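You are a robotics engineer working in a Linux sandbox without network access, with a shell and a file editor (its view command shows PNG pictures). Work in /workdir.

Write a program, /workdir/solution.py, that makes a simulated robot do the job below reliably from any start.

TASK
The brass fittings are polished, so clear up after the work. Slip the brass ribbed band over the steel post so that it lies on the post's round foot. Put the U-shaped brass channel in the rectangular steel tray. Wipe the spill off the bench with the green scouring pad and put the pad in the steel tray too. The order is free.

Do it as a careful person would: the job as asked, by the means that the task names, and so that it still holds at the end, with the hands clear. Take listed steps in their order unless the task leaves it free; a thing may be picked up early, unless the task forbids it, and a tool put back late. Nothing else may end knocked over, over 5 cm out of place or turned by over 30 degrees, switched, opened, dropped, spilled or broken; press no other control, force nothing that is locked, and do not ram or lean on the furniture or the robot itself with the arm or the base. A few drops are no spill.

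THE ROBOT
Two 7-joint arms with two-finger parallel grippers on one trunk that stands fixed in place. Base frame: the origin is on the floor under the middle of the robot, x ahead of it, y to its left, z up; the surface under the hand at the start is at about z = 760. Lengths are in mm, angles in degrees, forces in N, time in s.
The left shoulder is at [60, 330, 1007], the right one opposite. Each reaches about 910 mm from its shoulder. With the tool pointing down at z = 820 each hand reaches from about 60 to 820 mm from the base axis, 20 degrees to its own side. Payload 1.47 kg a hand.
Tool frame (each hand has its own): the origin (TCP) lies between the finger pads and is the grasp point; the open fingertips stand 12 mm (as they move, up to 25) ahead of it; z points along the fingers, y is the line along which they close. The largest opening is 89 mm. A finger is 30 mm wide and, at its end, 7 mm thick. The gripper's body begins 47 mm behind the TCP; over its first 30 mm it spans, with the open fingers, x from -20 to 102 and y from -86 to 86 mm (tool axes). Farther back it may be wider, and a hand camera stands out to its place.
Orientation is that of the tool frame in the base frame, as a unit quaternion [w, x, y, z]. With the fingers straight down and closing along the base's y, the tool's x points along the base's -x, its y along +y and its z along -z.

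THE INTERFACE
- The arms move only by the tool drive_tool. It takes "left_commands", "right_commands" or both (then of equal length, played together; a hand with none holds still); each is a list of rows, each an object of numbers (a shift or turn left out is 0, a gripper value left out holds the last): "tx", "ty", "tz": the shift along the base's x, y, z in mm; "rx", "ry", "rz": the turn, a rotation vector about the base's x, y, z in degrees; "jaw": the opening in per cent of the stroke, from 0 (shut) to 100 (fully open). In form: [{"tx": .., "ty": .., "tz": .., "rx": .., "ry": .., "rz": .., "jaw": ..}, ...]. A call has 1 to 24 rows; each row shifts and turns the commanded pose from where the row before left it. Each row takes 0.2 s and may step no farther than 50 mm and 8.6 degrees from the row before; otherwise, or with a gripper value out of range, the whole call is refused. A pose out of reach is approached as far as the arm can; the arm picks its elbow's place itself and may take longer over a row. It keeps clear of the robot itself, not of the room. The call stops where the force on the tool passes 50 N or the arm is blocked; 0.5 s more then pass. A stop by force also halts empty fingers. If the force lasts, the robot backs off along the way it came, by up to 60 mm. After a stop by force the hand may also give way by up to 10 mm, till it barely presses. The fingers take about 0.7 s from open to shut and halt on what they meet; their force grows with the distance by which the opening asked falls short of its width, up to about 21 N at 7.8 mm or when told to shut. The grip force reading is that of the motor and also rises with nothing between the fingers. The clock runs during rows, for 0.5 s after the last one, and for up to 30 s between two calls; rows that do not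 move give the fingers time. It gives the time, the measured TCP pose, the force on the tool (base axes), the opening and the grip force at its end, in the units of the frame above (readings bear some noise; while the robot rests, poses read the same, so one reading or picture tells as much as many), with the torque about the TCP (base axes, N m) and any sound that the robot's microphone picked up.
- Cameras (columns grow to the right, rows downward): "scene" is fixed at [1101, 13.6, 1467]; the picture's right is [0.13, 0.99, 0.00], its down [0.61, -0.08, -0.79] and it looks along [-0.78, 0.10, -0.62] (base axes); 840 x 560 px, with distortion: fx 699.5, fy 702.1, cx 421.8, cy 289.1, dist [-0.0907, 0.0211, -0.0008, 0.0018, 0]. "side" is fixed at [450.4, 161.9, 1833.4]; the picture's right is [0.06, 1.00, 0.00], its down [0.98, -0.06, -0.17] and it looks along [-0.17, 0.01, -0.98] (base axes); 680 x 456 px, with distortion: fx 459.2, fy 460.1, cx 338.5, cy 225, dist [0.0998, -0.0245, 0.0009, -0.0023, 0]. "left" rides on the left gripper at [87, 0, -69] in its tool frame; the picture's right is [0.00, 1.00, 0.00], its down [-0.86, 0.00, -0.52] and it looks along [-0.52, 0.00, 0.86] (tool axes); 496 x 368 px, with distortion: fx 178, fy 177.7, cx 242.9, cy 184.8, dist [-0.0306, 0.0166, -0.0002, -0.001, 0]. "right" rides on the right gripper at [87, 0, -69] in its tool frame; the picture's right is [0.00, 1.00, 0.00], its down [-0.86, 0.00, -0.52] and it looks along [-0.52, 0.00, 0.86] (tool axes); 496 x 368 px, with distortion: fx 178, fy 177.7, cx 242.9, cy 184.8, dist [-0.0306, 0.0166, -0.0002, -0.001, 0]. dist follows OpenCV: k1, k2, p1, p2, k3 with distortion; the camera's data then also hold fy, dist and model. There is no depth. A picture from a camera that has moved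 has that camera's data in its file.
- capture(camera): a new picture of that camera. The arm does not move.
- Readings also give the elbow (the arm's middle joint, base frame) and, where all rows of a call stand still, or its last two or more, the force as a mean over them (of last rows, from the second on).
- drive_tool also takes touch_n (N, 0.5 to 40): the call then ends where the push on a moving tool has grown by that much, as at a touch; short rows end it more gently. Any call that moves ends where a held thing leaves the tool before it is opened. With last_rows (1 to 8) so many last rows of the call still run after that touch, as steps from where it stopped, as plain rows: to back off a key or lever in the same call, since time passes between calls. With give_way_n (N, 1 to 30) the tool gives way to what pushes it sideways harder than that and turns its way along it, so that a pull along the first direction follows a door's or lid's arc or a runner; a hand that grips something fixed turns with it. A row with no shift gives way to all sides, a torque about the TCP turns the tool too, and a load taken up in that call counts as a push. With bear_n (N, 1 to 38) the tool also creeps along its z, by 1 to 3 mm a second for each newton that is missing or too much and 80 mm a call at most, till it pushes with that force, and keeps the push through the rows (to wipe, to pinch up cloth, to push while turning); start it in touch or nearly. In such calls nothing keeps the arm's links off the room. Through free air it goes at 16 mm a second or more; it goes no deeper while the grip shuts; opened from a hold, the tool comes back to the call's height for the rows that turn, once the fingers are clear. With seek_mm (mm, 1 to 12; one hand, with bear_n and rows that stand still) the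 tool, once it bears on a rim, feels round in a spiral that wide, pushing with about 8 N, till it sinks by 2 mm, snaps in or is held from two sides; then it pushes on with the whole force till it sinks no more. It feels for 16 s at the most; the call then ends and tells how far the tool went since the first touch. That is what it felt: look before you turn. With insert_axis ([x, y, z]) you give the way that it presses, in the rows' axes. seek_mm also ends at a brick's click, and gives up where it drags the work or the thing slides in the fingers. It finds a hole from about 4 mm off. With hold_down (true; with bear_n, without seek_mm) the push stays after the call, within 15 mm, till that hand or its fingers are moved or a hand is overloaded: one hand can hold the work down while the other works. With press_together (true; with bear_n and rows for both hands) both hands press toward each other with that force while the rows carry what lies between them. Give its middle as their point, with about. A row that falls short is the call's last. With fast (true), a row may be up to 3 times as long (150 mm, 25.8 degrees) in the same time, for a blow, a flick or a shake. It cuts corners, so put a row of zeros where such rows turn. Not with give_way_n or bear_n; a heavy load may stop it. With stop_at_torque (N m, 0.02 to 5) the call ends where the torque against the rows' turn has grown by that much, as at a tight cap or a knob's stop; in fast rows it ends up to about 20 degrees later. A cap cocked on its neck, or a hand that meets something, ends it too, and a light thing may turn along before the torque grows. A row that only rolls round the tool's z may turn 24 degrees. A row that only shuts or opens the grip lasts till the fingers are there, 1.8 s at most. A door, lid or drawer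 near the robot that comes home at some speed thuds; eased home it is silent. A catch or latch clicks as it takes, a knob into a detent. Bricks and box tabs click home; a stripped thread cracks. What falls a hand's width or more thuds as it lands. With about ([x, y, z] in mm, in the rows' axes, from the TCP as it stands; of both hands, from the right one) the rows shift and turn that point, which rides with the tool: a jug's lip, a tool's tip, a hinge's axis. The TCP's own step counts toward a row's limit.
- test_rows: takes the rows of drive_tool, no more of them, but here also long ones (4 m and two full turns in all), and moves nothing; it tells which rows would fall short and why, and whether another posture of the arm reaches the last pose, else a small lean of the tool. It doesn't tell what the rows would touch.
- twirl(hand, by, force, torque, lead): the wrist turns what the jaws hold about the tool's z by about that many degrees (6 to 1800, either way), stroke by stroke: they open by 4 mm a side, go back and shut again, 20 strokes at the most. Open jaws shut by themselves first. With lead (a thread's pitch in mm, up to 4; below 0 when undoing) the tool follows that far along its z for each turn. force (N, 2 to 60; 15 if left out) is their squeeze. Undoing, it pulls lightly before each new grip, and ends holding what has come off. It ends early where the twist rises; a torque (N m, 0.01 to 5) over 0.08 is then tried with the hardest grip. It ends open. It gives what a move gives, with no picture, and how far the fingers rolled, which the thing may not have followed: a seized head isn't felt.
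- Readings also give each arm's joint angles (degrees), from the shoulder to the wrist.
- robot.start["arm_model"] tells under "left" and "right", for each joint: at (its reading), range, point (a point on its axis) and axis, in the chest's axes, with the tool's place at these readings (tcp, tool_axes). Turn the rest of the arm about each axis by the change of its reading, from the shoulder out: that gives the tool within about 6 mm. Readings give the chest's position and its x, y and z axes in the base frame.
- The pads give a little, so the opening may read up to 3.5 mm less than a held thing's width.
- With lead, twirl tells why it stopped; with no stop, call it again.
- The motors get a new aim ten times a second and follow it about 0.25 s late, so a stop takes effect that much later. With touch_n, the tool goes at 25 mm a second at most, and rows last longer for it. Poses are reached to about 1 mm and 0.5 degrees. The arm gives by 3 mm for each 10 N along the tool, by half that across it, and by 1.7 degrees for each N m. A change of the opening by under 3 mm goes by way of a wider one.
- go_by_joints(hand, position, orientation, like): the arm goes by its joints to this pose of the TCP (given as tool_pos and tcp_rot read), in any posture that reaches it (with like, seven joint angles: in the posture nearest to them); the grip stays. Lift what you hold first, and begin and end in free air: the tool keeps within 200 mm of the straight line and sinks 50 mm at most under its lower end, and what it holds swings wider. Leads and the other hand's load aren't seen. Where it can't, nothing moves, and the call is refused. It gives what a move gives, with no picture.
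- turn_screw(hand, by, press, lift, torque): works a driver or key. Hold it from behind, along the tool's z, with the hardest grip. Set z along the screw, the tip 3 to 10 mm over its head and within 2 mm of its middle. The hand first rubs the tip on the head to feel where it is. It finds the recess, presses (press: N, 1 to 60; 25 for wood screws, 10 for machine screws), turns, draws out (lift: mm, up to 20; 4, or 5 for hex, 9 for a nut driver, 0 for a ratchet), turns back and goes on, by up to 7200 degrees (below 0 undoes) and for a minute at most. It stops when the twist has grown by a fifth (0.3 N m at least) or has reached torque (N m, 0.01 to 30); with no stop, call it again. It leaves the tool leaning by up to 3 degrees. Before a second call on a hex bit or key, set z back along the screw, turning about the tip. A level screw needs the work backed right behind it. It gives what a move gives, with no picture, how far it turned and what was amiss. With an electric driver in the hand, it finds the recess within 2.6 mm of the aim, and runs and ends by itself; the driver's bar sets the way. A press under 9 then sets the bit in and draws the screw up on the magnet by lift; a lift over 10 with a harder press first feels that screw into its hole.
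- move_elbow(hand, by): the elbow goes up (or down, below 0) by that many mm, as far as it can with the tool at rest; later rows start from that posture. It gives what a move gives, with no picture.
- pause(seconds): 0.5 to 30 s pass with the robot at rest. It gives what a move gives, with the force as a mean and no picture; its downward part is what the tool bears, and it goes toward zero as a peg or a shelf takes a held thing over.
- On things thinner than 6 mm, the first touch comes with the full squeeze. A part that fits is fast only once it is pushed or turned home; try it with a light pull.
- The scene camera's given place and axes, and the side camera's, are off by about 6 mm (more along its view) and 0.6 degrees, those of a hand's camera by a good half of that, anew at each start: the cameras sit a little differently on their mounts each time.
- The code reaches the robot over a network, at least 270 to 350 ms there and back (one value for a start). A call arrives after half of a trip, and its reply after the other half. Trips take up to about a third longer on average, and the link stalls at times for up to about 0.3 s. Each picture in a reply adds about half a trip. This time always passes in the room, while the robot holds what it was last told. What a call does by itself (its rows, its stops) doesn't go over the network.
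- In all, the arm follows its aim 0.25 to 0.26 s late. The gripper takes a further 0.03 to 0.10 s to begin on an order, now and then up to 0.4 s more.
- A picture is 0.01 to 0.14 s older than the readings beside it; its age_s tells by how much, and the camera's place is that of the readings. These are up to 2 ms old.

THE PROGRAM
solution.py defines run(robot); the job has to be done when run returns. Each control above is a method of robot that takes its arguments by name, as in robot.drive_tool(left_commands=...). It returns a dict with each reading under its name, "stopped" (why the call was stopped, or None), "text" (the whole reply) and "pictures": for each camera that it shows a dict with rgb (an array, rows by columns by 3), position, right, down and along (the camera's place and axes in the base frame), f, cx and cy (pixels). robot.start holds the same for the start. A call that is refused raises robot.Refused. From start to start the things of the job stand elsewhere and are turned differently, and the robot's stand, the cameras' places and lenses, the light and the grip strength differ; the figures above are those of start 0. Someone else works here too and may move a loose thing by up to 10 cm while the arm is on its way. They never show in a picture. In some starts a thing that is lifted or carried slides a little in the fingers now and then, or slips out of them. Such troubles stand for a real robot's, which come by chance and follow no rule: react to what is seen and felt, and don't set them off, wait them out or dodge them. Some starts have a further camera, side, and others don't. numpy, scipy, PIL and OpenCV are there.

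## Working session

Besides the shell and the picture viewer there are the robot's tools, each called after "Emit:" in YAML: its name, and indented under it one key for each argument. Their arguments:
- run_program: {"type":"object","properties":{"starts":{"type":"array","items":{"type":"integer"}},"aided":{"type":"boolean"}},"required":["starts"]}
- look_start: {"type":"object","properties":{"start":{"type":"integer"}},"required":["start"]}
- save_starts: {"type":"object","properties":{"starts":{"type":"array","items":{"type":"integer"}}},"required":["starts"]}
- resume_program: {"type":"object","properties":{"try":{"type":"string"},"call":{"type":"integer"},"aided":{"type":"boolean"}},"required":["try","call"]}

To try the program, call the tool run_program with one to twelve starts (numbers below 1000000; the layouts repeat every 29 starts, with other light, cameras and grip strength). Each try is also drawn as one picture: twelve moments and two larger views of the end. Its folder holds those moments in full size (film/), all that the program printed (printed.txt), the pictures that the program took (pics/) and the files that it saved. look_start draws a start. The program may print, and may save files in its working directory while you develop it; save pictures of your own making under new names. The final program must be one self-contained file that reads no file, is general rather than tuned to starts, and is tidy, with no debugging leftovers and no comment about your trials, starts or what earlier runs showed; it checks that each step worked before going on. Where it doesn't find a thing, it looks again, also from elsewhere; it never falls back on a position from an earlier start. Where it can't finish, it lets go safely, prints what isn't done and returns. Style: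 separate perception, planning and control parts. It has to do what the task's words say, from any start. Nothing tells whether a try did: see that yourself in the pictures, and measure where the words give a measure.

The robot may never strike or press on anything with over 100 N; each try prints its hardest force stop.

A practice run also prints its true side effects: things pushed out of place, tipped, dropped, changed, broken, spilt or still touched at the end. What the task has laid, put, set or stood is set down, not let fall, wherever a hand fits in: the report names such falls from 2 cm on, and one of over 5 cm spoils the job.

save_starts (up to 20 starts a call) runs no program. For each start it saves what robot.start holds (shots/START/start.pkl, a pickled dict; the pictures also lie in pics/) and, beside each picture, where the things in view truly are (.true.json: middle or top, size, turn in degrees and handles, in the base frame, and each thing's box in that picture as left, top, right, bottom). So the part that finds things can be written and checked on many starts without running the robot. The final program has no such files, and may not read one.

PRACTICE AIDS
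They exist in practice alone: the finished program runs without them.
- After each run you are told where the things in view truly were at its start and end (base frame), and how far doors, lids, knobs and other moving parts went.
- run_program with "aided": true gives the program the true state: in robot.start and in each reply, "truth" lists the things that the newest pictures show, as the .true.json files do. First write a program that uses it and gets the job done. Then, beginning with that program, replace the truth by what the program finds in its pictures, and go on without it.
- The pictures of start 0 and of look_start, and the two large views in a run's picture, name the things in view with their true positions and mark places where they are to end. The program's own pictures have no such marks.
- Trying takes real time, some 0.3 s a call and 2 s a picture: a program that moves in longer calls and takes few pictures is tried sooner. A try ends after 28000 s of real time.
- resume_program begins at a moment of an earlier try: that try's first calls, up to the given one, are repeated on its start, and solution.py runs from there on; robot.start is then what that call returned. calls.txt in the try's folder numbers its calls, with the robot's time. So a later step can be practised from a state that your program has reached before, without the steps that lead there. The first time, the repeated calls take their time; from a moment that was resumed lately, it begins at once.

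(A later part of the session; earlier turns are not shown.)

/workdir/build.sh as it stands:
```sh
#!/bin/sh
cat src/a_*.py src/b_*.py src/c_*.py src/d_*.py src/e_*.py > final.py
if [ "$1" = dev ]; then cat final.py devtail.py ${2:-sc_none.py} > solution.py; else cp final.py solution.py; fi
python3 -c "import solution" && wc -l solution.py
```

Emit:
run_program:
  starts: [0,1,2,3,4,5,6,7]
  aided: true

```text
start 0: the program ran to its end; ended at 417 s after 192 calls; force stops 0; side effects: none; picture: runs/029_start0/film.png
truly, at the start (base frame, mm): brass ribbed band middle [399.0, 459.0, 775.0], turned 39.0 degrees; ring post top [500.0, 40.0, 766.0], turned -90.0 degrees; brass channel middle [393.0, 247.0, 780.0], turned 4.0 degrees; steel tray middle [397.0, -144.0, 780.0], turned 14.0 degrees; scouring pad middle [620.0, 369.0, 765.0]; steel tray top [397.0, -144.0, 764.0], turned -76.0 degrees; ring post middle [500.0, 40.0, 843.0], turned -90.0 degrees; rusty plate middle [646.0, 18.0, 761.0], turned -90.0 degrees; stone chip middle [659.0, 408.0, 765.0], turned -161.0 degrees; stone chip middle [658.0, 344.0, 763.0], turned -125.0 degrees; stone chip middle [648.0, 265.0, 767.0], turned -33.0 degrees; scrap plate middle [646.0, 108.0, 761.0], turned -90.0 degrees; stone chip middle [668.0, 282.0, 764.0], turned -17.0 degrees; stone chip middle [617.0, 617.0, 763.0], turned 69.0 degrees; stone chip middle [660.0, 230.0, 768.0], turned -59.0 degrees; stone chip middle [715.0, 365.0, 762.0], turned -72.0 degrees
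truly, at the end (base frame, mm): brass ribbed band middle [501.0, 41.0, 781.0], turned 25.0 degrees; ring post top [500.0, 40.0, 766.0], turned -90.0 degrees; brass channel middle [340.0, -158.0, 784.0], turned 14.0 degrees; steel tray middle [397.0, -144.0, 780.0], turned 14.0 degrees; scouring pad middle [432.0, -122.0, 771.0]; steel tray top [397.0, -144.0, 764.0], turned -76.0 degrees; stone chip middle [659.0, 410.0, 764.0], turned -166.0 degrees; stone chip middle [658.0, 344.0, 763.0], turned -125.0 degrees; stone chip middle [648.0, 265.0, 767.0], turned -33.0 degrees; stone chip middle [668.0, 282.0, 764.0], turned -17.0 degrees; stone chip middle [617.0, 617.0, 763.0], turned 69.0 degrees; stone chip middle [715.0, 365.0, 762.0], turned -72.0 degrees; stone chip middle [701.0, 308.0, 763.0], turned -40.0 degrees; stone chip middle [660.0, 230.0, 768.0], turned -59.0 degrees; sheet offcut middle [603.0, 652.0, 761.0], turned -90.0 degrees; stone chip middle [641.0, 628.0, 764.0], turned -32.0 degrees
Setback: the pad has slipped from the fingers
The job is done.

start 1: the program ran to its end; ended at 274 s after 118 calls; force stops 0; side effects: none; picture: runs/029_start1/film.png
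truly, at the start (base frame, mm): brass ribbed band middle [406.0, 499.0, 775.0], turned 8.0 degrees; ring post top [600.0, 40.0, 766.0], turned -90.0 degrees; brass channel middle [416.0, 335.0, 780.0], turned 59.0 degrees; steel tray middle [508.0, -196.0, 780.0], turned -178.0 degrees; scouring pad middle [720.0, 369.0, 765.0]; steel tray top [508.0, -196.0, 764.0], turned 92.0 degrees; ring post middle [600.0, 40.0, 843.0], turned -90.0 degrees
truly, at the end (base frame, mm): brass ribbed band middle [406.0, 499.0, 775.0], turned 8.0 degrees; ring post top [600.0, 40.0, 766.0], turned -90.0 degrees; brass channel middle [448.0, -195.0, 784.0], turned 2.0 degrees; steel tray middle [508.0, -196.0, 780.0], turned -178.0 degrees; scouring pad middle [720.0, 369.0, 765.0]; steel tray top [508.0, -196.0, 764.0], turned 92.0 degrees; stone chip middle [759.0, 408.0, 765.0], turned -161.0 degrees; stone chip middle [748.0, 265.0, 767.0], turned -33.0 degrees; stone chip middle [768.0, 282.0, 764.0], turned -17.0 degrees; sheet offcut middle [703.0, 652.0, 761.0], turned -90.0 degrees; stone chip middle [741.0, 628.0, 764.0], turned -32.0 degrees; stone chip middle [760.0, 230.0, 768.0], turned -59.0 degrees; stone chip middle [801.0, 308.0, 763.0], turned -40.0 degrees; stone chip middle [815.0, 364.0, 762.0], turned -72.0 degrees; angle iron middle [749.0, 191.0, 777.0], turned 171.0 degrees; stone chip middle [795.0, 259.0, 763.0], turned 16.0 degrees
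Setback: the channel has slipped from the fingers
Setback: the hand has no room at the channel
The job is done.

start 2: the program ran to its end; ended at 191 s after 86 calls; force stops 0; side effects: brass channel was let fall 4 cm into its place; picture: runs/029_start2/film.png
truly, at the start (base frame, mm): brass ribbed band middle [557.0, 228.0, 775.0], turned 66.0 degrees; ring post top [550.0, 90.0, 766.0], turned -90.0 degrees; brass channel middle [417.0, 319.0, 780.0], turned 89.0 degrees; steel tray middle [469.0, -164.0, 780.0], turned 146.0 degrees; scouring pad middle [670.0, 419.0, 765.0]; steel tray top [469.0, -164.0, 764.0], turned 56.0 degrees; ring post middle [550.0, 90.0, 843.0], turned -90.0 degrees; angle iron middle [699.0, 241.0, 777.0], turned 171.0 degrees; stone chip middle [698.0, 315.0, 767.0], turned -33.0 degrees; stone chip middle [710.0, 280.0, 768.0], turned -59.0 degrees; scrap plate middle [696.0, 158.0, 761.0], turned -90.0 degrees; stone chip middle [718.0, 332.0, 764.0], turned -17.0 degrees; rusty plate middle [696.0, 68.0, 761.0], turned -90.0 degrees
truly, at the end (base frame, mm): brass ribbed band middle [557.0, 228.0, 775.0], turned 66.0 degrees; ring post top [550.0, 90.0, 766.0], turned -90.0 degrees; brass channel middle [422.0, -129.0, 784.0], turned -34.0 degrees; steel tray middle [469.0, -164.0, 780.0], turned 146.0 degrees; scouring pad middle [670.0, 419.0, 765.0]; steel tray top [469.0, -164.0, 764.0], turned 56.0 degrees; stone chip middle [708.0, 394.0, 763.0], turned -125.0 degrees; stone chip middle [709.0, 458.0, 765.0], turned -161.0 degrees; stone chip middle [698.0, 315.0, 767.0], turned -33.0 degrees; stone chip middle [718.0, 332.0, 764.0], turned -17.0 degrees; stone chip middle [710.0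, 280.0, 768.0], turned -59.0 degrees; stone chip middle [751.0, 358.0, 763.0], turned -40.0 degrees; angle iron middle [699.0, 241.0, 777.0], turned 171.0 degrees; stone chip middle [765.0, 415.0, 762.0], turned -72.0 degrees; stone chip middle [745.0, 309.0, 763.0], turned 16.0 degrees; stone chip middle [767.0, 329.0, 763.0], turned -1.0 degrees
Setback: the channel has slipped from the fingers
The job is done.

start 3: the program ran to its end; ended at 284 s after 121 calls; force stops 0; side effects: none; picture: runs/029_start3/film.png
truly, at the start (base frame, mm): brass ribbed band middle [517.0, 572.0, 775.0], turned -123.0 degrees; ring post top [500.0, 90.0, 766.0], turned -90.0 degrees; brass channel middle [515.0, 209.0, 780.0], turned 1.0 degrees; steel tray middle [420.0, -154.0, 780.0], turned -24.0 degrees; scouring pad middle [620.0, 419.0, 765.0]; steel tray top [420.0, -154.0, 764.0], turned -114.0 degrees; ring post middle [500.0, 90.0, 843.0], turned -90.0 degrees; rusty plate middle [646.0, 68.0, 761.0], turned -90.0 degrees; stone chip middle [659.0, 458.0, 765.0], turned -161.0 degrees; stone chip middle [658.0, 394.0, 763.0], turned -125.0 degrees; stone chip middle [648.0, 315.0, 767.0], turned -33.0 degrees; scrap plate middle [646.0, 158.0, 761.0], turned -90.0 degrees; stone chip middle [668.0, 332.0, 764.0], turned -17.0 degrees; stone chip middle [660.0, 280.0, 768.0], turned -59.0 degrees; stone chip middle [701.0, 358.0, 763.0], turned -40.0 degrees; stone chip middle [715.0, 415.0, 762.0], turned -72.0 degrees
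truly, at the end (base frame, mm): brass ribbed band middle [517.0, 572.0, 775.0], turned -123.0 degrees; ring post top [500.0, 90.0, 766.0], turned -90.0 degrees; brass channel middle [367.0, -126.0, 784.0], turned -24.0 degrees; steel tray middle [420.0, -154.0, 780.0], turned -24.0 degrees; scouring pad middle [620.0, 419.0, 765.0]; steel tray top [420.0, -154.0, 764.0], turned -114.0 degrees; stone chip middle [658.0, 394.0, 763.0], turned -125.0 degrees; stone chip middle [659.0, 458.0, 765.0], turned -161.0 degrees; stone chip middle [648.0, 315.0, 767.0], turned -33.0 degrees; stone chip middle [668.0, 332.0, 764.0], turned -17.0 degrees; stone chip middle [660.0, 280.0, 768.0], turned -59.0 degrees; stone chip middle [701.0, 358.0, 763.0], turned -40.0 degrees; stone chip middle [715.0, 415.0, 762.0], turned -72.0 degrees; stone chip middle [695.0, 309.0, 763.0], turned 16.0 degrees; angle iron middle [649.0, 241.0, 777.0], turned 171.0 degrees; stone chip middle [717.0, 329.0, 763.0], turned -1.0 degrees
Setback: the channel has slipped from the fingers
Setback: the hand has no room at the channel
The job is done.

start 4: the program ran to its end; ended at 290 s after 118 calls; force stops 0; side effects: none; picture: runs/029_start4/film.png
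truly, at the start (base frame, mm): brass ribbed band middle [503.0, 472.0, 775.0], turned 74.0 degrees; ring post top [550.0, 40.0, 766.0], turned -90.0 degrees; brass channel middle [387.0, 313.0, 780.0], turned 16.0 degrees; steel tray middle [430.0, -163.0, 780.0], turned 171.0 degrees; scouring pad middle [670.0, 369.0, 765.0]; steel tray top [430.0, -163.0, 764.0], turned 81.0 degrees; ring post middle [550.0, 40.0, 843.0], turned -90.0 degrees; stone chip middle [709.0, 408.0, 765.0], turned -161.0 degrees; stone chip middle [667.0, 617.0, 763.0], turned 69.0 degrees; sheet offcut middle [653.0, 652.0, 761.0], turned -90.0 degrees; stone chip middle [698.0, 265.0, 767.0], turned -33.0 degrees; stone chip middle [691.0, 628.0, 764.0], turned -32.0 degrees; stone chip middle [718.0, 282.0, 764.0], turned -17.0 degrees; rusty plate middle [696.0, 18.0, 761.0], turned -90.0 degrees; stone chip middle [765.0, 365.0, 762.0], turned -72.0 degrees; stone chip middle [751.0, 308.0, 763.0], turned -40.0 degrees
truly, at the end (base frame, mm): brass ribbed band middle [503.0, 472.0, 775.0], turned 74.0 degrees; ring post top [550.0, 40.0, 766.0], turned -90.0 degrees; brass channel middle [371.0, -151.0, 784.0], turned -9.0 degrees; steel tray middle [430.0, -163.0, 780.0], turned 171.0 degrees; scouring pad middle [670.0, 369.0, 765.0]; steel tray top [430.0, -163.0, 764.0], turned 81.0 degrees; stone chip middle [709.0, 408.0, 765.0], turned -161.0 degrees; stone chip middle [698.0, 265.0, 767.0], turned -33.0 degrees; stone chip middle [667.0, 617.0, 763.0], turned 69.0 degrees; stone chip middle [718.0, 282.0, 764.0], turned -17.0 degrees; sheet offcut middle [653.0, 652.0, 761.0], turned -90.0 degrees; stone chip middle [765.0, 365.0, 762.0], turned -72.0 degrees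; stone chip middle [691.0, 628.0, 764.0], turned -32.0 degrees; stone chip middle [751.0, 308.0, 763.0], turned -40.0 degrees; stone chip middle [710.0, 230.0, 768.0], turned -59.0 degrees; stone chip middle [745.0, 259.0, 763.0], turned 16.0 degrees
Setback: the channel has slipped from the fingers
Setback: the hand has no room at the channel
The job is done.

start 5: the program ran to its end; ended at 413 s after 187 calls; force stops 0; side effects: none; picture: runs/029_start5/film.png
truly, at the start (base frame, mm): brass ribbed band middle [477.0, 463.0, 775.0], turned 134.0 degrees; ring post top [500.0, 90.0, 766.0], turned -90.0 degrees; brass channel middle [346.0, 300.0, 780.0], turned -144.0 degrees; steel tray middle [406.0, -181.0, 780.0], turned 3.0 degrees; scouring pad middle [620.0, 419.0, 765.0]; steel tray top [406.0, -181.0, 764.0], turned -87.0 degrees; ring post middle [500.0, 90.0, 843.0], turned -90.0 degrees; rusty plate middle [646.0, 68.0, 761.0], turned -90.0 degrees; angle iron middle [649.0, 241.0, 777.0], turned 171.0 degrees; stone chip middle [648.0, 315.0, 767.0], turned -33.0 degrees; stone chip middle [660.0, 280.0, 768.0], turned -59.0 degrees; scrap plate middle [646.0, 158.0, 761.0], turned -90.0 degrees; stone chip middle [668.0, 332.0, 764.0], turned -17.0 degrees
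truly, at the end (base frame, mm): brass ribbed band middle [501.0, 91.0, 781.0], turned 124.0 degrees; ring post top [500.0, 90.0, 766.0], turned -90.0 degrees; brass channel middle [348.0, -185.0, 784.0], turned -177.0 degrees; steel tray middle [406.0, -181.0, 780.0], turned 3.0 degrees; scouring pad middle [455.0, -167.0, 772.0]; steel tray top [406.0, -181.0, 764.0], turned -87.0 degrees; stone chip middle [658.0, 394.0, 763.0], turned -125.0 degrees; stone chip middle [659.0, 459.0, 764.0], turned -162.0 degrees; stone chip middle [648.0, 315.0, 767.0], turned -33.0 degrees; stone chip middle [668.0, 332.0, 764.0], turned -17.0 degrees; stone chip middle [660.0, 280.0, 768.0], turned -59.0 degrees; stone chip middle [701.0, 358.0, 763.0], turned -40.0 degrees; stone chip middle [715.0, 415.0, 762.0], turned -72.0 degrees; stone chip middle [695.0, 309.0, 763.0], turned 16.0 degrees; angle iron middle [649.0, 241.0, 777.0], turned 171.0 degrees; stone chip middle [717.0, 329.0, 763.0], turned -1.0 degrees
Setback: the pad has slipped from the fingers
The job is done.

start 6: the program ran to its end; ended at 265 s after 118 calls; force stops 0; side effects: none; picture: runs/029_start6/film.png
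truly, at the start (base frame, mm): brass ribbed band middle [551.0, 527.0, 775.0], turned -34.0 degrees; ring post top [550.0, 40.0, 766.0], turned -90.0 degrees; brass channel middle [401.0, 258.0, 780.0], turned 100.0 degrees; steel tray middle [450.0, -174.0, 780.0], turned 19.0 degrees; scouring pad middle [669.0, 369.0, 765.0]; steel tray top [450.0, -174.0, 764.0], turned -71.0 degrees; ring post middle [550.0, 40.0, 843.0], turned -90.0 degrees; stone chip middle [698.0, 266.0, 767.0], turned -33.0 degrees; stone chip middle [710.0, 230.0, 768.0], turned -59.0 degrees; stone chip middle [718.0, 282.0, 764.0], turned -17.0 degrees; stone chip middle [709.0, 409.0, 765.0], turned -161.0 degrees; angle iron middle [699.0, 191.0, 777.0], turned 171.0 degrees
truly, at the end (base frame, mm): brass ribbed band middle [551.0, 527.0, 775.0], turned -34.0 degrees; ring post top [550.0, 40.0, 766.0], turned -90.0 degrees; brass channel middle [394.0, -195.0, 784.0], turned 19.0 degrees; steel tray middle [450.0, -174.0, 780.0], turned 20.0 degrees; scouring pad middle [669.0, 369.0, 765.0]; steel tray top [450.0, -174.0, 764.0], turned -70.0 degrees; stone chip middle [709.0, 409.0, 765.0], turned -161.0 degrees; stone chip middle [698.0, 266.0, 767.0], turned -33.0 degrees; stone chip middle [718.0, 282.0, 764.0], turned -17.0 degrees; sheet offcut middle [652.0, 652.0, 761.0], turned -90.0 degrees; stone chip middle [710.0, 230.0, 768.0], turned -59.0 degrees; stone chip middle [690.0, 628.0, 764.0], turned -32.0 degrees; stone chip middle [745.0, 259.0, 763.0], turned 16.0 degrees; angle iron middle [699.0, 191.0, 777.0], turned 171.0 degrees; stone chip middle [767.0, 279.0, 763.0], turned -1.0 degrees; stone chip middle [691.0, 673.0, 766.0], turned -1.0 degrees
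Setback: the channel has slipped from the fingers
Setback: the hand has no room at the channel
The job is done.

start 7: the program ran to its end; ended at 275 s after 119 calls; force stops 0; side effects: brass channel was let fall 4 cm into its place; picture: runs/029_start7/film.png
truly, at the start (base frame, mm): brass ribbed band middle [537.0, 311.0, 775.0], turned 122.0 degrees; ring post top [550.0, 90.0, 766.0], turned -90.0 degrees; brass channel middle [403.0, 326.0, 780.0], turned -3.0 degrees; steel tray middle [477.0, -188.0, 780.0], turned -9.0 degrees; scouring pad middle [670.0, 419.0, 765.0]; steel tray top [477.0, -188.0, 764.0], turned -99.0 degrees; stone chip middle [698.0, 315.0, 767.0], turned -33.0 degrees; stone chip middle [708.0, 394.0, 763.0], turned -125.0 degrees; stone chip middle [718.0, 332.0, 764.0], turned -17.0 degrees; stone chip middle [709.0, 458.0, 765.0], turned -161.0 degrees; stone chip middle [710.0, 280.0, 768.0], turned -59.0 degrees; angle iron middle [699.0, 241.0, 777.0], turned 171.0 degrees; ring post middle [550.0, 90.0, 843.0], turned -90.0 degrees; stone chip middle [751.0, 358.0, 763.0], turned -40.0 degrees; stone chip middle [745.0, 309.0, 763.0], turned 16.0 degrees; stone chip middle [749.0, 277.0, 765.0], turned -80.0 degrees
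truly, at the end (base frame, mm): brass ribbed band middle [537.0, 311.0, 775.0], turned 122.0 degrees; ring post top [550.0, 90.0, 766.0], turned -90.0 degrees; brass channel middle [420.0, -176.0, 784.0], turned -9.0 degrees; steel tray middle [477.0, -188.0, 780.0], turned -9.0 degrees; scouring pad middle [670.0, 419.0, 765.0]; steel tray top [477.0, -188.0, 764.0], turned -99.0 degrees; stone chip middle [708.0, 394.0, 763.0], turned -125.0 degrees; stone chip middle [709.0, 458.0, 765.0], turned -161.0 degrees; stone chip middle [698.0, 315.0, 767.0], turned -33.0 degrees; stone chip middle [718.0, 332.0, 764.0], turned -17.0 degrees; stone chip middle [710.0, 280.0, 768.0], turned -59.0 degrees; stone chip middle [751.0, 358.0, 763.0], turned -40.0 degrees; angle iron middle [699.0, 241.0, 777.0], turned 171.0 degrees; stone chip middle [765.0, 415.0, 762.0], turned -72.0 degrees; stone chip middle [745.0, 309.0, 763.0], turned 16.0 degrees; stone chip middle [767.0, 329.0, 763.0], turned -1.0 degrees
Setback: the channel has slipped from the fingers
Setback: the hand has no room at the channel
The job is done.
```

```bash
cd /workdir && for s in 2 7 1; do echo == $s; grep -E "DROPPED|SETBACK|TRUTH brass channel|find channel|plan_drag|plan_channel" runs/029_start$s/log.txt | cut -c1-200; done; for s in 0 5; do echo == $s; grep -E "DROPPED|SETBACK|TRUTH scour|find pad" runs/029_start$s/log.txt | cut -c1-200 | tail -12; done
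```

```text
== 2
      TRUTH brass channel [417.0, 319.0, 780.0] 89.0
   find channel [417.3 318.6 780. ] yaw 89 up 1.00 s=0.99 ERR [ 0.3 -0.4  0. ] 0 [1.2s]
   find channel [417.8 318.5 780. ] yaw 89 up 1.00 s=0.99 ERR [ 0.8 -0.5  0. ] 0 [0.5s]
   plan_channel_grasp [0.1s] Grasp(name='channel', pose=Pose(([417.8, 318.5, 781.5]), yaw=-90.85084880948081, tilt=0), opening=80.0, width=60.0)
DROPPED channel [ 419.4 -110.6  835.8]
SETBACK the channel has slipped from the fingers
      TRUTH brass channel [420.0, -112.0, 784.0] -29.0
   find channel [ 420.3 -112.8  784. ] yaw -28 up 1.00 s=0.96 ERR [ 0.3 -0.8  0. ] 1 [4.0s]
   find channel [ 420.3 -112.8  784. ] yaw -29 up 1.00 s=0.96 ERR [ 0.3 -0.8  0. ] 0 [0.3s]
   plan_channel_grasp [0.1s] Grasp(name='channel', pose=Pose(([ 420.3, -112.8,  785.5]), yaw=-208.7042691985764, tilt=0), opening=80.0, width=60.0)
      TRUTH brass channel [422.0, -129.0, 835.0] -34.0
      TRUTH brass channel [422.0, -129.0, 784.0] -34.0
   find channel [ 423.5 -127.   784. ] yaw 147 up 1.00 s=0.96 ERR [1.5 2.  0. ] 1 [0.2s]
   find channel [ 422.1 -129.9  784. ] yaw -34 up 1.00 s=0.94 ERR [ 0.1 -0.9  0. ] 0 [3.9s]
== 7
      TRUTH brass channel [403.0, 326.0, 780.0] -3.0
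   find channel [403.6 326.  780. ] yaw -3 up 1.00 s=0.98 ERR [0.6 0.  0. ] 0 [1.1s]
   find channel [403.5 325.5 780. ] yaw -3 up 1.00 s=0.98 ERR [ 0.5 -0.5  0. ] -0 [0.4s]
   plan_channel_grasp [0.1s] Grasp(name='channel', pose=Pose(([403.5, 325.5, 781.5]), yaw=-183.49457993327817, tilt=0), opening=80.0, width=60.0)
DROPPED channel [ 418.  -153.7  836.8]
SETBACK the channel has slipped from the fingers
      TRUTH brass channel [416.0, -150.0, 784.0] -7.0
   find channel [ 416.3 -148.1  784. ] yaw -7 up 1.00 s=0.95 ERR [0.3 1.9 0. ] -0 [3.8s]
   find channel [ 416.4 -149.6  784. ] yaw -7 up 1.00 s=0.96 ERR [0.4 0.4 0. ] 0 [3.3s]
   plan_channel_grasp [0.1s] None
SETBACK the hand has no room at the channel
   find channel [ 416. -149.  784.] yaw -6 up 1.00 s=0.96 ERR [0. 1. 0.] 1 [0.3s]
   plan_drag [0.8s] (Pose(([ 416., -149.,  789.]), yaw=-135.00000000000003, tilt=0.0), Pose(([ 458.5, -191.4,  789. ]), yaw=-135.00000000000003, tilt=0.0))
      TRUTH brass channel [451.0, -186.0, 784.0] -5.0
   find channel [ 451.5 -185.6  784. ] yaw -6 up 1.00 s=0.95 ERR [0.5 0.4 0. ] -1 [3.3s]
   find channel [ 451.3 -186.7  784. ] yaw -5 up 1.00 s=0.95 ERR [ 0.3 -0.7  0. ] 0 [2.7s]
   plan_channel_grasp [0.1s] Grasp(name='channel', pose=Pose(([ 451.3, -186.7,  785.5]), yaw=-184.62125953690207, tilt=0), opening=80.0, width=60.0)
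      TRUTH brass channel [420.0, -176.0, 835.0] -9.0
      TRUTH brass channel [420.0, -176.0, 784.0] -9.0
   find channel [ 420.  -175.4  784. ] yaw -10 up 1.00 s=0.97 ERR [0.  0.6 0. ] -1 [0.2s]
   find channel [ 420.7 -175.3  784. ] yaw -9 up 1.00 s=0.95 ERR [0.7 0.7 0. ] 0 [3.8s]
== 1
      TRUTH brass channel [416.0, 335.0, 780.0] 59.0
   find channel [416.9 335.2 780. ] yaw 59 up 1.00 s=0.97 ERR [0.9 0.2 0. ] -0 [1.0s]
   find channel [416.4 335.1 780. ] yaw 59 up 1.00 s=0.96 ERR [0.4 0.1 0. ] -0 [0.3s]
   plan_channel_grasp [0.1s] Grasp(name='channel', pose=Pose(([416.4, 335.1, 781.5]), yaw=-121.4292145864281, tilt=0), opening=80.0, width=60.0)
DROPPED channel [ 445.4 -146.9  835.7]
SETBACK the channel has slipped from the fingers
      TRUTH brass channel [445.0, -149.0, 784.0] 9.0
   find channel [ 445.8 -147.   784. ] yaw 8 up 1.00 s=0.96 ERR [0.8 2.  0. ] -1 [4.0s]
   find channel [ 445.9 -147.7  784. ] yaw 9 up 1.00 s=0.97 ERR [0.9 1.3 0. ] 0 [0.3s]
   plan_channel_grasp [0.1s] None
SETBACK the hand has no room at the channel
   find channel [ 445.6 -148.2  784. ] yaw 9 up 1.00 s=0.97 ERR [0.6 0.8 0. ] -0 [0.3s]
   plan_drag [0.5s] (Pose(([ 451.6, -158.6,  789. ]), yaw=-149.99999999999994, tilt=0.0), Pose(([ 481.6, -210.6,  789. ]), yaw=-149.99999999999994, tilt=0.0))
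      TRUTH brass channel [475.0, -198.0, 784.0] 9.0
   find channel [ 475.7 -198.2  784. ] yaw 8 up 1.00 s=0.96 ERR [ 0.7 -0.2  0. ] -1 [0.9s]
   find channel [ 475.7 -198.7  784. ] yaw 10 up 1.00 s=0.95 ERR [ 0.7 -0.7  0. ] 1 [3.0s]
   plan_channel_grasp [0.1s] Grasp(name='channel', pose=Pose(([ 475.7, -198.7,  785.5]), yaw=-170.41254067087854, tilt=0), opening=80.0, width=60.0)
      TRUTH brass channel [448.0, -195.0, 835.0] 2.0
      TRUTH brass channel [448.0, -195.0, 784.0] 2.0
   find channel [ 448.1 -195.7  784. ] yaw 2 up 1.00 s=0.97 ERR [ 0.1 -0.7  0. ] -0 [0.2s]
   find channel [ 448.9 -194.3  784. ] yaw 2 up 1.00 s=0.96 ERR [0.9 0.7 0. ] -0 [3.7s]
== 0
      TRUTH scouring pad [340.0, 10.0, 872.0] None
      TRUTH scouring pad [365.0, 106.0, 870.0] None
      TRUTH scouring pad [339.0, 10.0, 870.0] None
DROPPED pad [422.  -91.3 883.1]
SETBACK the pad has slipped from the fingers
      TRUTH scouring pad [428.0, -92.0, 774.0] None
   find pad [426.2 -98.3 763.5] yaw -45 up 1.00 s=0.74 ERR [ -1.8  -6.3 -10.5] -45 [1.1s]
   find pad [428.  -94.2 763.5] yaw -49 up 1.00 s=0.76 ERR [  0.   -2.2 -10.5] -49 [0.1s]
      TRUTH scouring pad [432.0, -132.0, 840.0] None
      TRUTH scouring pad [432.0, -122.0, 771.0] None
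   find pad [ 429.9 -120.3  763.5] yaw -88 up 1.00 s=0.73 ERR [-2.1  1.7 -7.5] -88 [0.0s]
   find pad [ 427.8 -122.1  763.5] yaw -86 up 1.00 s=0.77 ERR [-4.2 -0.1 -7.5] -86 [1.0s]
== 5
      TRUTH scouring pad [340.0, 62.0, 867.0] None
      TRUTH scouring pad [366.0, 159.0, 869.0] None
      TRUTH scouring pad [340.0, 62.0, 868.0] None
DROPPED pad [ 438.  -137.2  880.1]
SETBACK the pad has slipped from the fingers
      TRUTH scouring pad [443.0, -136.0, 771.0] None
   find pad [ 441.1 -137.4  763.5] yaw -68 up 1.00 s=0.80 ERR [-1.9 -1.4 -7.5] -68 [0.9s]
   find pad [ 441.4 -136.6  763.5] yaw -70 up 1.00 s=0.79 ERR [-1.6 -0.6 -7.5] -70 [0.0s]
      TRUTH scouring pad [457.0, -173.0, 841.0] None
      TRUTH scouring pad [455.0, -167.0, 772.0] None
   find pad [ 453.5 -165.   763.5] yaw -88 up 1.00 s=0.76 ERR [-1.5  2.  -8.5] -88 [0.0s]
   find pad [ 453.3 -165.3  763.5] yaw 90 up 1.00 s=0.77 ERR [-1.7  1.7 -8.5] -90 [1.3s]
```

```bash
cd /workdir && cp src_before_fallen/*.py src/ && rm -rf src_before_fallen && ./build.sh && awk 'length>120' solution.py; grep -nE "truth|open\(|pickle|_log|start [0-9]|trial|debug" solution.py; python3 -m pyflakes solution.py 2>&1 | head; md5sum solution.py; cp solution.py final_v1.py
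```

```text
1634 solution.py
python3.13: No module named pyflakes
0fa3bec619b4eca40fe73893709c9ac5  solution.py
```

Emit:
run_program:
  starts: [20,21,22,23,24,25,26,27,28,106]
  aided: false

```text
start 20: the program ran to its end; ended at 340 s after 157 calls; force stops 0; side effects: none; picture: runs/030_start20/film.png
truly, at the start (base frame, mm): brass ribbed band middle [364.0, 595.0, 775.0], turned 59.0 degrees; ring post top [500.0, 140.0, 766.0], turned -90.0 degrees; brass channel middle [346.0, 124.0, 780.0], turned -177.0 degrees; steel tray middle [418.0, -53.0, 780.0], turned 9.0 degrees; scouring pad middle [620.0, 469.0, 765.0]; steel tray top [418.0, -53.0, 764.0], turned -81.0 degrees; ring post middle [500.0, 140.0, 843.0], turned -90.0 degrees; stone chip middle [659.0, 508.0, 765.0], turned -161.0 degrees; stone chip middle [658.0, 444.0, 763.0], turned -125.0 degrees; stone chip middle [648.0, 365.0, 767.0], turned -33.0 degrees; stone chip middle [668.0, 382.0, 764.0], turned -17.0 degrees; rusty plate middle [646.0, 118.0, 761.0], turned -90.0 degrees; stone chip middle [617.0, 717.0, 763.0], turned 69.0 degrees; stone chip middle [660.0, 330.0, 768.0], turned -59.0 degrees; sheet offcut middle [603.0, 752.0, 761.0], turned -90.0 degrees; stone chip middle [701.0, 408.0, 763.0], turned -40.0 degrees
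truly, at the end (base frame, mm): brass ribbed band middle [500.0, 142.0, 781.0], turned 147.0 degrees; ring post top [500.0, 140.0, 766.0], turned -90.0 degrees; brass channel middle [359.0, -62.0, 784.0], turned -171.0 degrees; steel tray middle [418.0, -53.0, 780.0], turned 9.0 degrees; scouring pad middle [471.0, -53.0, 770.0]; steel tray top [418.0, -53.0, 764.0], turned -81.0 degrees; stone chip middle [648.0, 365.0, 767.0], turned -33.0 degrees; stone chip middle [658.0, 444.0, 763.0], turned -125.0 degrees; stone chip middle [668.0, 382.0, 764.0], turned -17.0 degrees; stone chip middle [660.0, 330.0, 768.0], turned -59.0 degrees; stone chip middle [659.0, 509.0, 764.0], turned -165.0 degrees; angle iron middle [649.0, 291.0, 777.0], turned 171.0 degrees; stone chip middle [701.0, 408.0, 763.0], turned -40.0 degrees; stone chip middle [695.0, 359.0, 763.0], turned 16.0 degrees; stone chip middle [699.0, 327.0, 765.0], turned -80.0 degrees; stone chip middle [717.0, 379.0, 763.0], turned -1.0 degrees
The job is done.

start 21: the program ran to its end; ended at 375 s after 170 calls; force stops 0; side effects: none; picture: runs/030_start21/film.png
truly, at the start (base frame, mm): brass ribbed band middle [414.0, 310.0, 775.0], turned -76.0 degrees; ring post top [550.0, 40.0, 766.0], turned -90.0 degrees; brass channel middle [400.0, 216.0, 780.0], turned 4.0 degrees; steel tray middle [469.0, -196.0, 780.0], turned 36.0 degrees; scouring pad middle [670.0, 369.0, 765.0]; steel tray top [469.0, -196.0, 764.0], turned -54.0 degrees; stone chip middle [708.0, 344.0, 763.0], turned -125.0 degrees; stone chip middle [698.0, 265.0, 767.0], turned -33.0 degrees; stone chip middle [709.0, 408.0, 765.0], turned -161.0 degrees; stone chip middle [718.0, 282.0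, 764.0], turned -17.0 degrees; ring post middle [550.0, 40.0, 843.0], turned -90.0 degrees; stone chip middle [710.0, 230.0, 768.0], turned -59.0 degrees; stone chip middle [751.0, 308.0, 763.0], turned -40.0 degrees; angle iron middle [699.0, 191.0, 777.0], turned 171.0 degrees; stone chip middle [745.0, 259.0, 763.0], turned 16.0 degrees; stone chip middle [765.0, 365.0, 762.0], turned -72.0 degrees
truly, at the end (base frame, mm): brass ribbed band middle [550.0, 44.0, 781.0], turned -88.0 degrees; ring post top [550.0, 40.0, 766.0], turned -90.0 degrees; brass channel middle [424.0, -232.0, 784.0], turned 36.0 degrees; steel tray middle [469.0, -196.0, 780.0], turned 36.0 degrees; scouring pad middle [516.0, -174.0, 773.0]; steel tray top [469.0, -196.0, 764.0], turned -54.0 degrees; stone chip middle [709.0, 409.0, 764.0], turned -163.0 degrees; stone chip middle [708.0, 344.0, 763.0], turned -125.0 degrees; stone chip middle [698.0, 265.0, 767.0], turned -33.0 degrees; stone chip middle [667.0, 617.0, 763.0], turned 69.0 degrees; stone chip middle [718.0, 282.0, 764.0], turned -17.0 degrees; sheet offcut middle [653.0, 652.0, 761.0], turned -90.0 degrees; stone chip middle [765.0, 365.0, 762.0], turned -72.0 degrees; stone chip middle [751.0, 308.0, 763.0], turned -40.0 degrees; stone chip middle [710.0, 230.0, 768.0], turned -59.0 degrees; stone chip middle [691.0, 628.0, 764.0], turned -32.0 degrees
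The job is done.

start 22: the program ran to its end; ended at 333 s after 151 calls; force stops 0; side effects: none; picture: runs/030_start22/film.png
truly, at the start (base frame, mm): brass ribbed band middle [441.0, 549.0, 775.0], turned 5.0 degrees; ring post top [550.0, 140.0, 766.0], turned -90.0 degrees; brass channel middle [381.0, 401.0, 780.0], turned -117.0 degrees; steel tray middle [417.0, -89.0, 780.0], turned 69.0 degrees; scouring pad middle [670.0, 469.0, 765.0]; steel tray top [417.0, -89.0, 764.0], turned -21.0 degrees; ring post middle [550.0, 140.0, 843.0], turned -90.0 degrees; rusty plate middle [696.0, 118.0, 761.0], turned -90.0 degrees; scrap plate middle [696.0, 208.0, 761.0], turned -90.0 degrees; cement flake middle [795.0, 70.0, 762.0], turned 29.0 degrees; angle iron middle [699.0, 291.0, 777.0], turned 171.0 degrees; polish tin middle [700.0, -240.0, 774.0], turned -90.0 degrees; stone chip middle [698.0, 365.0, 767.0], turned -33.0 degrees
truly, at the end (base frame, mm): brass ribbed band middle [549.0, 142.0, 781.0], turned 4.0 degrees; ring post top [550.0, 140.0, 766.0], turned -90.0 degrees; brass channel middle [442.0, -32.0, 784.0], turned -111.0 degrees; steel tray middle [417.0, -89.0, 780.0], turned 69.0 degrees; scouring pad middle [411.0, -139.0, 773.0]; steel tray top [417.0, -89.0, 764.0], turned -21.0 degrees; stone chip middle [698.0, 365.0, 767.0], turned -33.0 degrees; stone chip middle [708.0, 444.0, 763.0], turned -125.0 degrees; stone chip middle [718.0, 382.0, 764.0], turned -17.0 degrees; stone chip middle [710.0, 330.0, 768.0], turned -59.0 degrees; stone chip middle [709.0, 509.0, 764.0], turned -162.0 degrees; angle iron middle [699.0, 291.0, 777.0], turned 171.0 degrees; ring post middle [550.0, 140.0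, 843.0], turned -90.0 degrees; stone chip middle [751.0, 408.0, 763.0], turned -40.0 degrees; stone chip middle [745.0, 359.0, 763.0], turned 16.0 degrees; stone chip middle [749.0, 327.0, 765.0], turned -80.0 degrees
The job is done.

start 23: the program ran to its end; ended at 356 s after 166 calls; force stops 0; side effects: none; picture: runs/030_start23/film.png
truly, at the start (base frame, mm): brass ribbed band middle [466.0, 544.0, 775.0], turned 152.0 degrees; ring post top [500.0, 90.0, 766.0], turned -90.0 degrees; brass channel middle [302.0, 401.0, 780.0], turned -42.0 degrees; steel tray middle [404.0, -140.0, 780.0], turned 46.0 degrees; scouring pad middle [620.0, 419.0, 765.0]; steel tray top [404.0, -140.0, 764.0], turned -44.0 degrees; ring post middle [500.0, 90.0, 843.0], turned -90.0 degrees; stone chip middle [659.0, 458.0, 765.0], turned -161.0 degrees; stone chip middle [617.0, 667.0, 763.0], turned 69.0 degrees; stone chip middle [658.0, 394.0, 763.0], turned -125.0 degrees; sheet offcut middle [603.0, 702.0, 761.0], turned -90.0 degrees; stone chip middle [641.0, 678.0, 764.0], turned -32.0 degrees; stone chip middle [648.0, 315.0, 767.0], turned -33.0 degrees; rusty plate middle [646.0, 68.0, 761.0], turned -90.0 degrees; stone chip middle [668.0, 332.0, 764.0], turned -17.0 degrees; stone chip middle [642.0, 723.0, 766.0], turned -1.0 degrees
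truly, at the end (base frame, mm): brass ribbed band middle [501.0, 93.0, 781.0], turned 149.0 degrees; ring post top [500.0, 90.0, 766.0], turned -90.0 degrees; brass channel middle [447.0, -96.0, 784.0], turned 47.0 degrees; steel tray middle [404.0, -140.0, 780.0], turned 46.0 degrees; scouring pad middle [371.0, -191.0, 773.0]; steel tray top [404.0, -140.0, 764.0], turned -44.0 degrees; stone chip middle [658.0, 394.0, 763.0], turned -125.0 degrees; stone chip middle [659.0, 460.0, 764.0], turned -165.0 degrees; stone chip middle [648.0, 315.0, 767.0], turned -33.0 degrees; stone chip middle [668.0, 332.0, 764.0], turned -17.0 degrees; stone chip middle [660.0, 280.0, 768.0], turned -59.0 degrees; stone chip middle [701.0, 358.0, 763.0], turned -40.0 degrees; stone chip middle [715.0, 415.0, 762.0], turned -72.0 degrees; stone chip middle [695.0, 309.0, 763.0], turned 16.0 degrees; angle iron middle [649.0, 241.0, 777.0], turned 171.0 degrees; stone chip middle [717.0, 329.0, 763.0], turned -1.0 degrees
The job is done.

start 24: the program ran to its end; ended at 331 s after 159 calls; force stops 0; side effects: none; picture: runs/030_start24/film.png
truly, at the start (base frame, mm): brass ribbed band middle [614.0, 599.0, 775.0], turned 171.0 degrees; ring post top [600.0, 140.0, 766.0], turned -90.0 degrees; brass channel middle [590.0, 261.0, 780.0], turned 44.0 degrees; steel tray middle [560.0, -138.0, 780.0], turned -76.0 degrees; scouring pad middle [720.0, 469.0, 765.0]; steel tray top [560.0, -138.0, 764.0], turned -166.0 degrees; ring post middle [600.0, 140.0, 843.0], turned -90.0 degrees
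truly, at the end (base frame, mm): brass ribbed band middle [600.0, 142.0, 781.0], turned 165.0 degrees; ring post top [600.0, 140.0, 766.0], turned -90.0 degrees; brass channel middle [546.0, -78.0, 784.0], turned -77.0 degrees; steel tray middle [560.0, -138.0, 780.0], turned -76.0 degrees; scouring pad middle [563.0, -181.0, 772.0]; steel tray top [560.0, -138.0, 764.0], turned -166.0 degrees; stone chip middle [748.0, 365.0, 767.0], turned -33.0 degrees; ring post middle [600.0, 140.0, 843.0], turned -90.0 degrees; stone chip middle [758.0, 444.0, 763.0], turned -125.0 degrees; stone chip middle [760.0, 330.0, 768.0], turned -59.0 degrees; stone chip middle [768.0, 382.0, 764.0], turned -17.0 degrees; stone chip middle [759.0, 509.0, 764.0], turned -164.0 degrees; angle iron middle [749.0, 291.0, 777.0], turned 171.0 degrees; stone chip middle [801.0, 408.0, 763.0], turned -40.0 degrees; stone chip middle [795.0, 359.0, 763.0], turned 16.0 degrees; stone chip middle [799.0, 327.0, 765.0], turned -80.0 degrees
truly, parts that move: brass bush slides from 0 (shut) to 20 (open) mm: 0 at the start, 0 to 0 on the way, 0 at the end
The job is done.

start 25: the program ran to its end; ended at 335 s after 148 calls; force stops 0; side effects: none; picture: runs/030_start25/film.png
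truly, at the start (base frame, mm): brass ribbed band middle [495.0, 519.0, 775.0], turned 58.0 degrees; ring post top [600.0, 90.0, 766.0], turned -90.0 degrees; brass channel middle [536.0, 349.0, 780.0], turned 156.0 degrees; steel tray middle [507.0, -175.0, 780.0], turned -126.0 degrees; scouring pad middle [719.0, 419.0, 765.0]; steel tray top [507.0, -175.0, 764.0], turned 144.0 degrees; ring post middle [600.0, 90.0, 843.0], turned -90.0 degrees; rusty plate middle [746.0, 68.0, 761.0], turned -90.0 degrees; scrap plate middle [746.0, 158.0, 761.0], turned -90.0 degrees; cement flake middle [844.0, 20.0, 762.0], turned 29.0 degrees; angle iron middle [749.0, 241.0, 777.0], turned 171.0 degrees
truly, at the end (base frame, mm): brass ribbed band middle [600.0, 92.0, 781.0], turned 54.0 degrees; ring post top [600.0, 90.0, 766.0], turned -90.0 degrees; brass channel middle [542.0, -125.0, 784.0], turned -126.0 degrees; steel tray middle [507.0, -175.0, 780.0], turned -126.0 degrees; scouring pad middle [468.0, -218.0, 771.0]; steel tray top [507.0, -175.0, 764.0], turned 144.0 degrees; stone chip middle [758.0, 395.0, 763.0], turned -125.0 degrees; stone chip middle [759.0, 460.0, 764.0], turned -165.0 degrees; stone chip middle [748.0, 316.0, 767.0], turned -33.0 degrees; stone chip middle [768.0, 332.0, 764.0], turned -17.0 degrees; stone chip middle [760.0, 280.0, 768.0], turned -59.0 degrees; angle iron middle [749.0, 241.0, 777.0], turned 171.0 degrees; ring post middle [600.0, 90.0, 843.0], turned -90.0 degrees; stone chip middle [801.0, 358.0, 763.0], turned -40.0 degrees; stone chip middle [795.0, 309.0, 763.0], turned 16.0 degrees; stone chip middle [815.0, 415.0, 762.0], turned -72.0 degrees
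The job is done.

start 26: the program ran to its end; ended at 311 s after 145 calls; force stops 0; side effects: none; picture: runs/030_start26/film.png
truly, at the start (base frame, mm): brass ribbed band middle [348.0, 309.0, 775.0], turned -119.0 degrees; ring post top [500.0, 40.0, 766.0], turned -90.0 degrees; brass channel middle [513.0, 213.0, 780.0], turned -40.0 degrees; steel tray middle [406.0, -139.0, 780.0], turned -13.0 degrees; scouring pad middle [620.0, 369.0, 765.0]; steel tray top [406.0, -139.0, 764.0], turned -103.0 degrees; ring post middle [500.0, 40.0, 843.0], turned -90.0 degrees; rusty plate middle [646.0, 18.0, 761.0], turned -90.0 degrees; scrap plate middle [646.0, 108.0, 761.0], turned -90.0 degrees; stone chip middle [648.0, 265.0, 767.0], turned -33.0 degrees; angle iron middle [649.0, 191.0, 777.0], turned 171.0 degrees; stone chip middle [660.0, 230.0, 768.0], turned -59.0 degrees; stone chip middle [668.0, 282.0, 764.0], turned -17.0 degrees
truly, at the end (base frame, mm): brass ribbed band middle [501.0, 42.0, 781.0], turned -134.0 degrees; ring post top [500.0, 40.0, 766.0], turned -90.0 degrees; brass channel middle [345.0, -126.0, 784.0], turned -13.0 degrees; steel tray middle [406.0, -139.0, 780.0], turned -13.0 degrees; scouring pad middle [466.0, -159.0, 770.0]; steel tray top [406.0, -139.0, 764.0], turned -103.0 degrees; stone chip middle [659.0, 410.0, 764.0], turned -165.0 degrees; stone chip middle [658.0, 344.0, 763.0], turned -125.0 degrees; stone chip middle [648.0, 265.0, 767.0], turned -33.0 degrees; stone chip middle [668.0, 282.0, 764.0], turned -17.0 degrees; stone chip middle [617.0, 617.0, 763.0], turned 69.0 degrees; stone chip middle [715.0, 365.0, 762.0], turned -72.0 degrees; stone chip middle [701.0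, 308.0, 763.0], turned -40.0 degrees; stone chip middle [660.0, 230.0, 768.0], turned -59.0 degrees; stone chip middle [641.0, 628.0, 764.0], turned -32.0 degrees; sheet offcut middle [603.0, 652.0, 761.0], turned -90.0 degrees
The job is done.

start 27: the program ran to its end; ended at 310 s after 148 calls; force stops 0; side effects: none; picture: runs/030_start27/film.png
truly, at the start (base frame, mm): brass ribbed band middle [465.0, 521.0, 775.0], turned 164.0 degrees; ring post top [550.0, 40.0, 766.0], turned -90.0 degrees; brass channel middle [382.0, 232.0, 780.0], turned -132.0 degrees; steel tray middle [448.0, -145.0, 780.0], turned -1.0 degrees; scouring pad middle [670.0, 369.0, 765.0]; steel tray top [448.0, -145.0, 764.0], turned -91.0 degrees; ring post middle [550.0, 40.0, 843.0], turned -90.0 degrees; stone chip middle [698.0, 265.0, 767.0], turned -33.0 degrees; stone chip middle [708.0, 344.0, 763.0], turned -125.0 degrees; stone chip middle [709.0, 408.0, 765.0], turned -161.0 degrees; stone chip middle [718.0, 282.0, 764.0], turned -17.0 degrees; stone chip middle [710.0, 230.0, 768.0], turned -59.0 degrees; angle iron middle [699.0, 191.0, 777.0], turned 171.0 degrees; stone chip middle [751.0, 308.0, 763.0], turned -40.0 degrees; stone chip middle [745.0, 259.0, 763.0], turned 16.0 degrees; stone chip middle [765.0, 365.0, 762.0], turned -72.0 degrees
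truly, at the end (base frame, mm): brass ribbed band middle [550.0, 41.0, 781.0], turned 154.0 degrees; ring post top [550.0, 40.0, 766.0], turned -90.0 degrees; brass channel middle [388.0, -140.0, 784.0], turned 178.0 degrees; steel tray middle [448.0, -145.0, 780.0], turned -1.0 degrees; scouring pad middle [499.0, -150.0, 771.0]; steel tray top [448.0, -145.0, 764.0], turned -91.0 degrees; stone chip middle [709.0, 410.0, 764.0], turned -166.0 degrees; stone chip middle [708.0, 344.0, 763.0], turned -125.0 degrees; stone chip middle [698.0, 265.0, 767.0], turned -33.0 degrees; stone chip middle [667.0, 617.0, 763.0], turned 69.0 degrees; stone chip middle [718.0, 282.0, 764.0], turned -17.0 degrees; sheet offcut middle [653.0, 652.0, 761.0], turned -90.0 degrees; stone chip middle [765.0, 365.0, 762.0], turned -72.0 degrees; stone chip middle [751.0, 308.0, 763.0], turned -40.0 degrees; stone chip middle [710.0, 230.0, 768.0], turned -59.0 degrees; stone chip middle [691.0, 628.0, 764.0], turned -32.0 degrees
The job is done.

start 28: the program ran to its end; ended at 329 s after 158 calls; force stops 0; side effects: none; picture: runs/030_start28/film.png
truly, at the start (base frame, mm): brass ribbed band middle [510.0, 458.0, 775.0], turned -156.0 degrees; ring post top [550.0, 90.0, 766.0], turned -90.0 degrees; brass channel middle [344.0, 322.0, 780.0], turned 105.0 degrees; steel tray middle [515.0, -184.0, 780.0], turned 97.0 degrees; scouring pad middle [669.0, 419.0, 765.0]; steel tray top [515.0, -184.0, 764.0], turned 7.0 degrees; ring post middle [550.0, 90.0, 843.0], turned -90.0 degrees; rusty plate middle [696.0, 68.0, 761.0], turned -90.0 degrees; scrap plate middle [696.0, 158.0, 761.0], turned -90.0 degrees; angle iron middle [699.0, 241.0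, 777.0], turned 171.0 degrees
truly, at the end (base frame, mm): brass ribbed band middle [551.0, 92.0, 781.0], turned -161.0 degrees; ring post top [550.0, 90.0, 766.0], turned -90.0 degrees; brass channel middle [509.0, -125.0, 784.0], turned -82.0 degrees; steel tray middle [515.0, -184.0, 780.0], turned 97.0 degrees; scouring pad middle [504.0, -228.0, 771.0]; steel tray top [515.0, -184.0, 764.0], turned 7.0 degrees; stone chip middle [708.0, 395.0, 763.0], turned -125.0 degrees; stone chip middle [709.0, 459.0, 764.0], turned -164.0 degrees; stone chip middle [698.0, 316.0, 767.0], turned -33.0 degrees; stone chip middle [718.0, 332.0, 764.0], turned -17.0 degrees; stone chip middle [710.0, 280.0, 768.0], turned -59.0 degrees; stone chip middle [751.0, 358.0, 763.0], turned -40.0 degrees; angle iron middle [699.0, 241.0, 777.0], turned 171.0 degrees; stone chip middle [765.0, 415.0, 762.0], turned -72.0 degrees; stone chip middle [745.0, 309.0, 763.0], turned 16.0 degrees; stone chip middle [767.0, 329.0, 763.0], turned -1.0 degrees
truly, parts that move: brass bush slides from 0 (shut) to 20 (open) mm: 0 at the start, 0 to 0 on the way, 0 at the end
The job is done.

start 106: the program ran to its end; ended at 326 s after 149 calls; force stops 0; side effects: none; picture: runs/030_start106/film.png
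truly, at the start (base frame, mm): brass ribbed band middle [491.0, 473.0, 775.0], turned -32.0 degrees; ring post top [500.0, 40.0, 766.0], turned -90.0 degrees; brass channel middle [319.0, 293.0, 780.0], turned -178.0 degrees; steel tray middle [383.0, -210.0, 780.0], turned 116.0 degrees; scouring pad middle [620.0, 369.0, 765.0]; steel tray top [383.0, -210.0, 764.0], turned 26.0 degrees; ring post middle [500.0, 40.0, 843.0], turned -90.0 degrees; stone chip middle [659.0, 408.0, 765.0], turned -161.0 degrees; rusty plate middle [646.0, 18.0, 761.0], turned -90.0 degrees; stone chip middle [658.0, 344.0, 763.0], turned -125.0 degrees; stone chip middle [617.0, 617.0, 763.0], turned 69.0 degrees; stone chip middle [648.0, 265.0, 767.0], turned -33.0 degrees; stone chip middle [668.0, 282.0, 764.0], turned -17.0 degrees; stone chip middle [715.0, 365.0, 762.0], turned -72.0 degrees; sheet offcut middle [603.0, 652.0, 761.0], turned -90.0 degrees; stone chip middle [641.0, 628.0, 764.0], turned -32.0 degrees
truly, at the end (base frame, mm): brass ribbed band middle [501.0, 44.0, 781.0], turned -47.0 degrees; ring post top [500.0, 40.0, 766.0], turned -90.0 degrees; brass channel middle [357.0, -154.0, 784.0], turned 117.0 degrees; steel tray middle [383.0, -210.0, 780.0], turned 116.0 degrees; scouring pad middle [400.0, -255.0, 772.0]; steel tray top [383.0, -210.0, 764.0], turned 26.0 degrees; stone chip middle [659.0, 410.0, 764.0], turned -165.0 degrees; stone chip middle [658.0, 344.0, 763.0], turned -125.0 degrees; stone chip middle [648.0, 265.0, 767.0], turned -33.0 degrees; stone chip middle [668.0, 282.0, 764.0], turned -17.0 degrees; stone chip middle [617.0, 617.0, 763.0], turned 69.0 degrees; stone chip middle [715.0, 365.0, 762.0], turned -72.0 degrees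; stone chip middle [701.0, 308.0, 763.0], turned -40.0 degrees; stone chip middle [660.0, 230.0, 768.0], turned -59.0 degrees; stone chip middle [641.0, 628.0, 764.0], turned -32.0 degrees; sheet offcut middle [603.0, 652.0, 761.0], turned -90.0 degrees
The job is done.
```

```bash
cd /workdir && md5sum solution.py final_v1.py && ls runs/030_start20 runs/030_start20/film && ls runs/030_start20/pics | grep png | tr '\n' ' ' && python3 -c "
from PIL import Image
import glob
for f in sorted(glob.glob('runs/030_start20/film/*'))[-4:]+['runs/030_start20/film.png']:
    try: print(f, Image.open(f).size)
    except Exception as e: print(f, 'not image')"
```

```text
0fa3bec619b4eca40fe73893709c9ac5  solution.py
0fa3bec619b4eca40fe73893709c9ac5  final_v1.py
runs/030_start20:
calls.txt
film
film.png
pics
printed.txt
solution.py

runs/030_start20/film:
00_0s.png
01_21s.png
02_53s.png
03_79s.png
04_92s.png
05_118s.png
06_137s.png
07_179s.png
08_215s.png
09_269s.png
10_300s.png
11_340s.png
000_left.png 000_right.png 000_scene.png 000_side.png 006_left.png 009_left.png 011_left.png 014_left.png 016_left.png 017_scene.png 020_left.png 023_left.png 024_scene.png 031_left.png 042_left.png 043_scene.png 051_left.png 053_left.png 056_left.png 057_scene.png 066_left.png 076_left.png 077_scene.png 080_left.png 093_left.png 096_left.png 098_left.png 099_scene.png 105_left.png 116_left.png 118_left.png 136_left.png 139_left.png 156_left.png 158_left.png 160_left.png 161_scene.png 163_left.png 164_scene.png 172_left.png 176_left.png 178_left.png 180_left.png 183_left.png 185_left.png 186_scene.png runs/030_start20/film/08_215s.png (640, 400)
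runs/030_start20/film/09_269s.png (640, 400)
runs/030_start20/film/10_300s.png (640, 400)
runs/030_start20/film/11_340s.png (640, 400)
runs/030_start20/film.png (1280, 1000)
```

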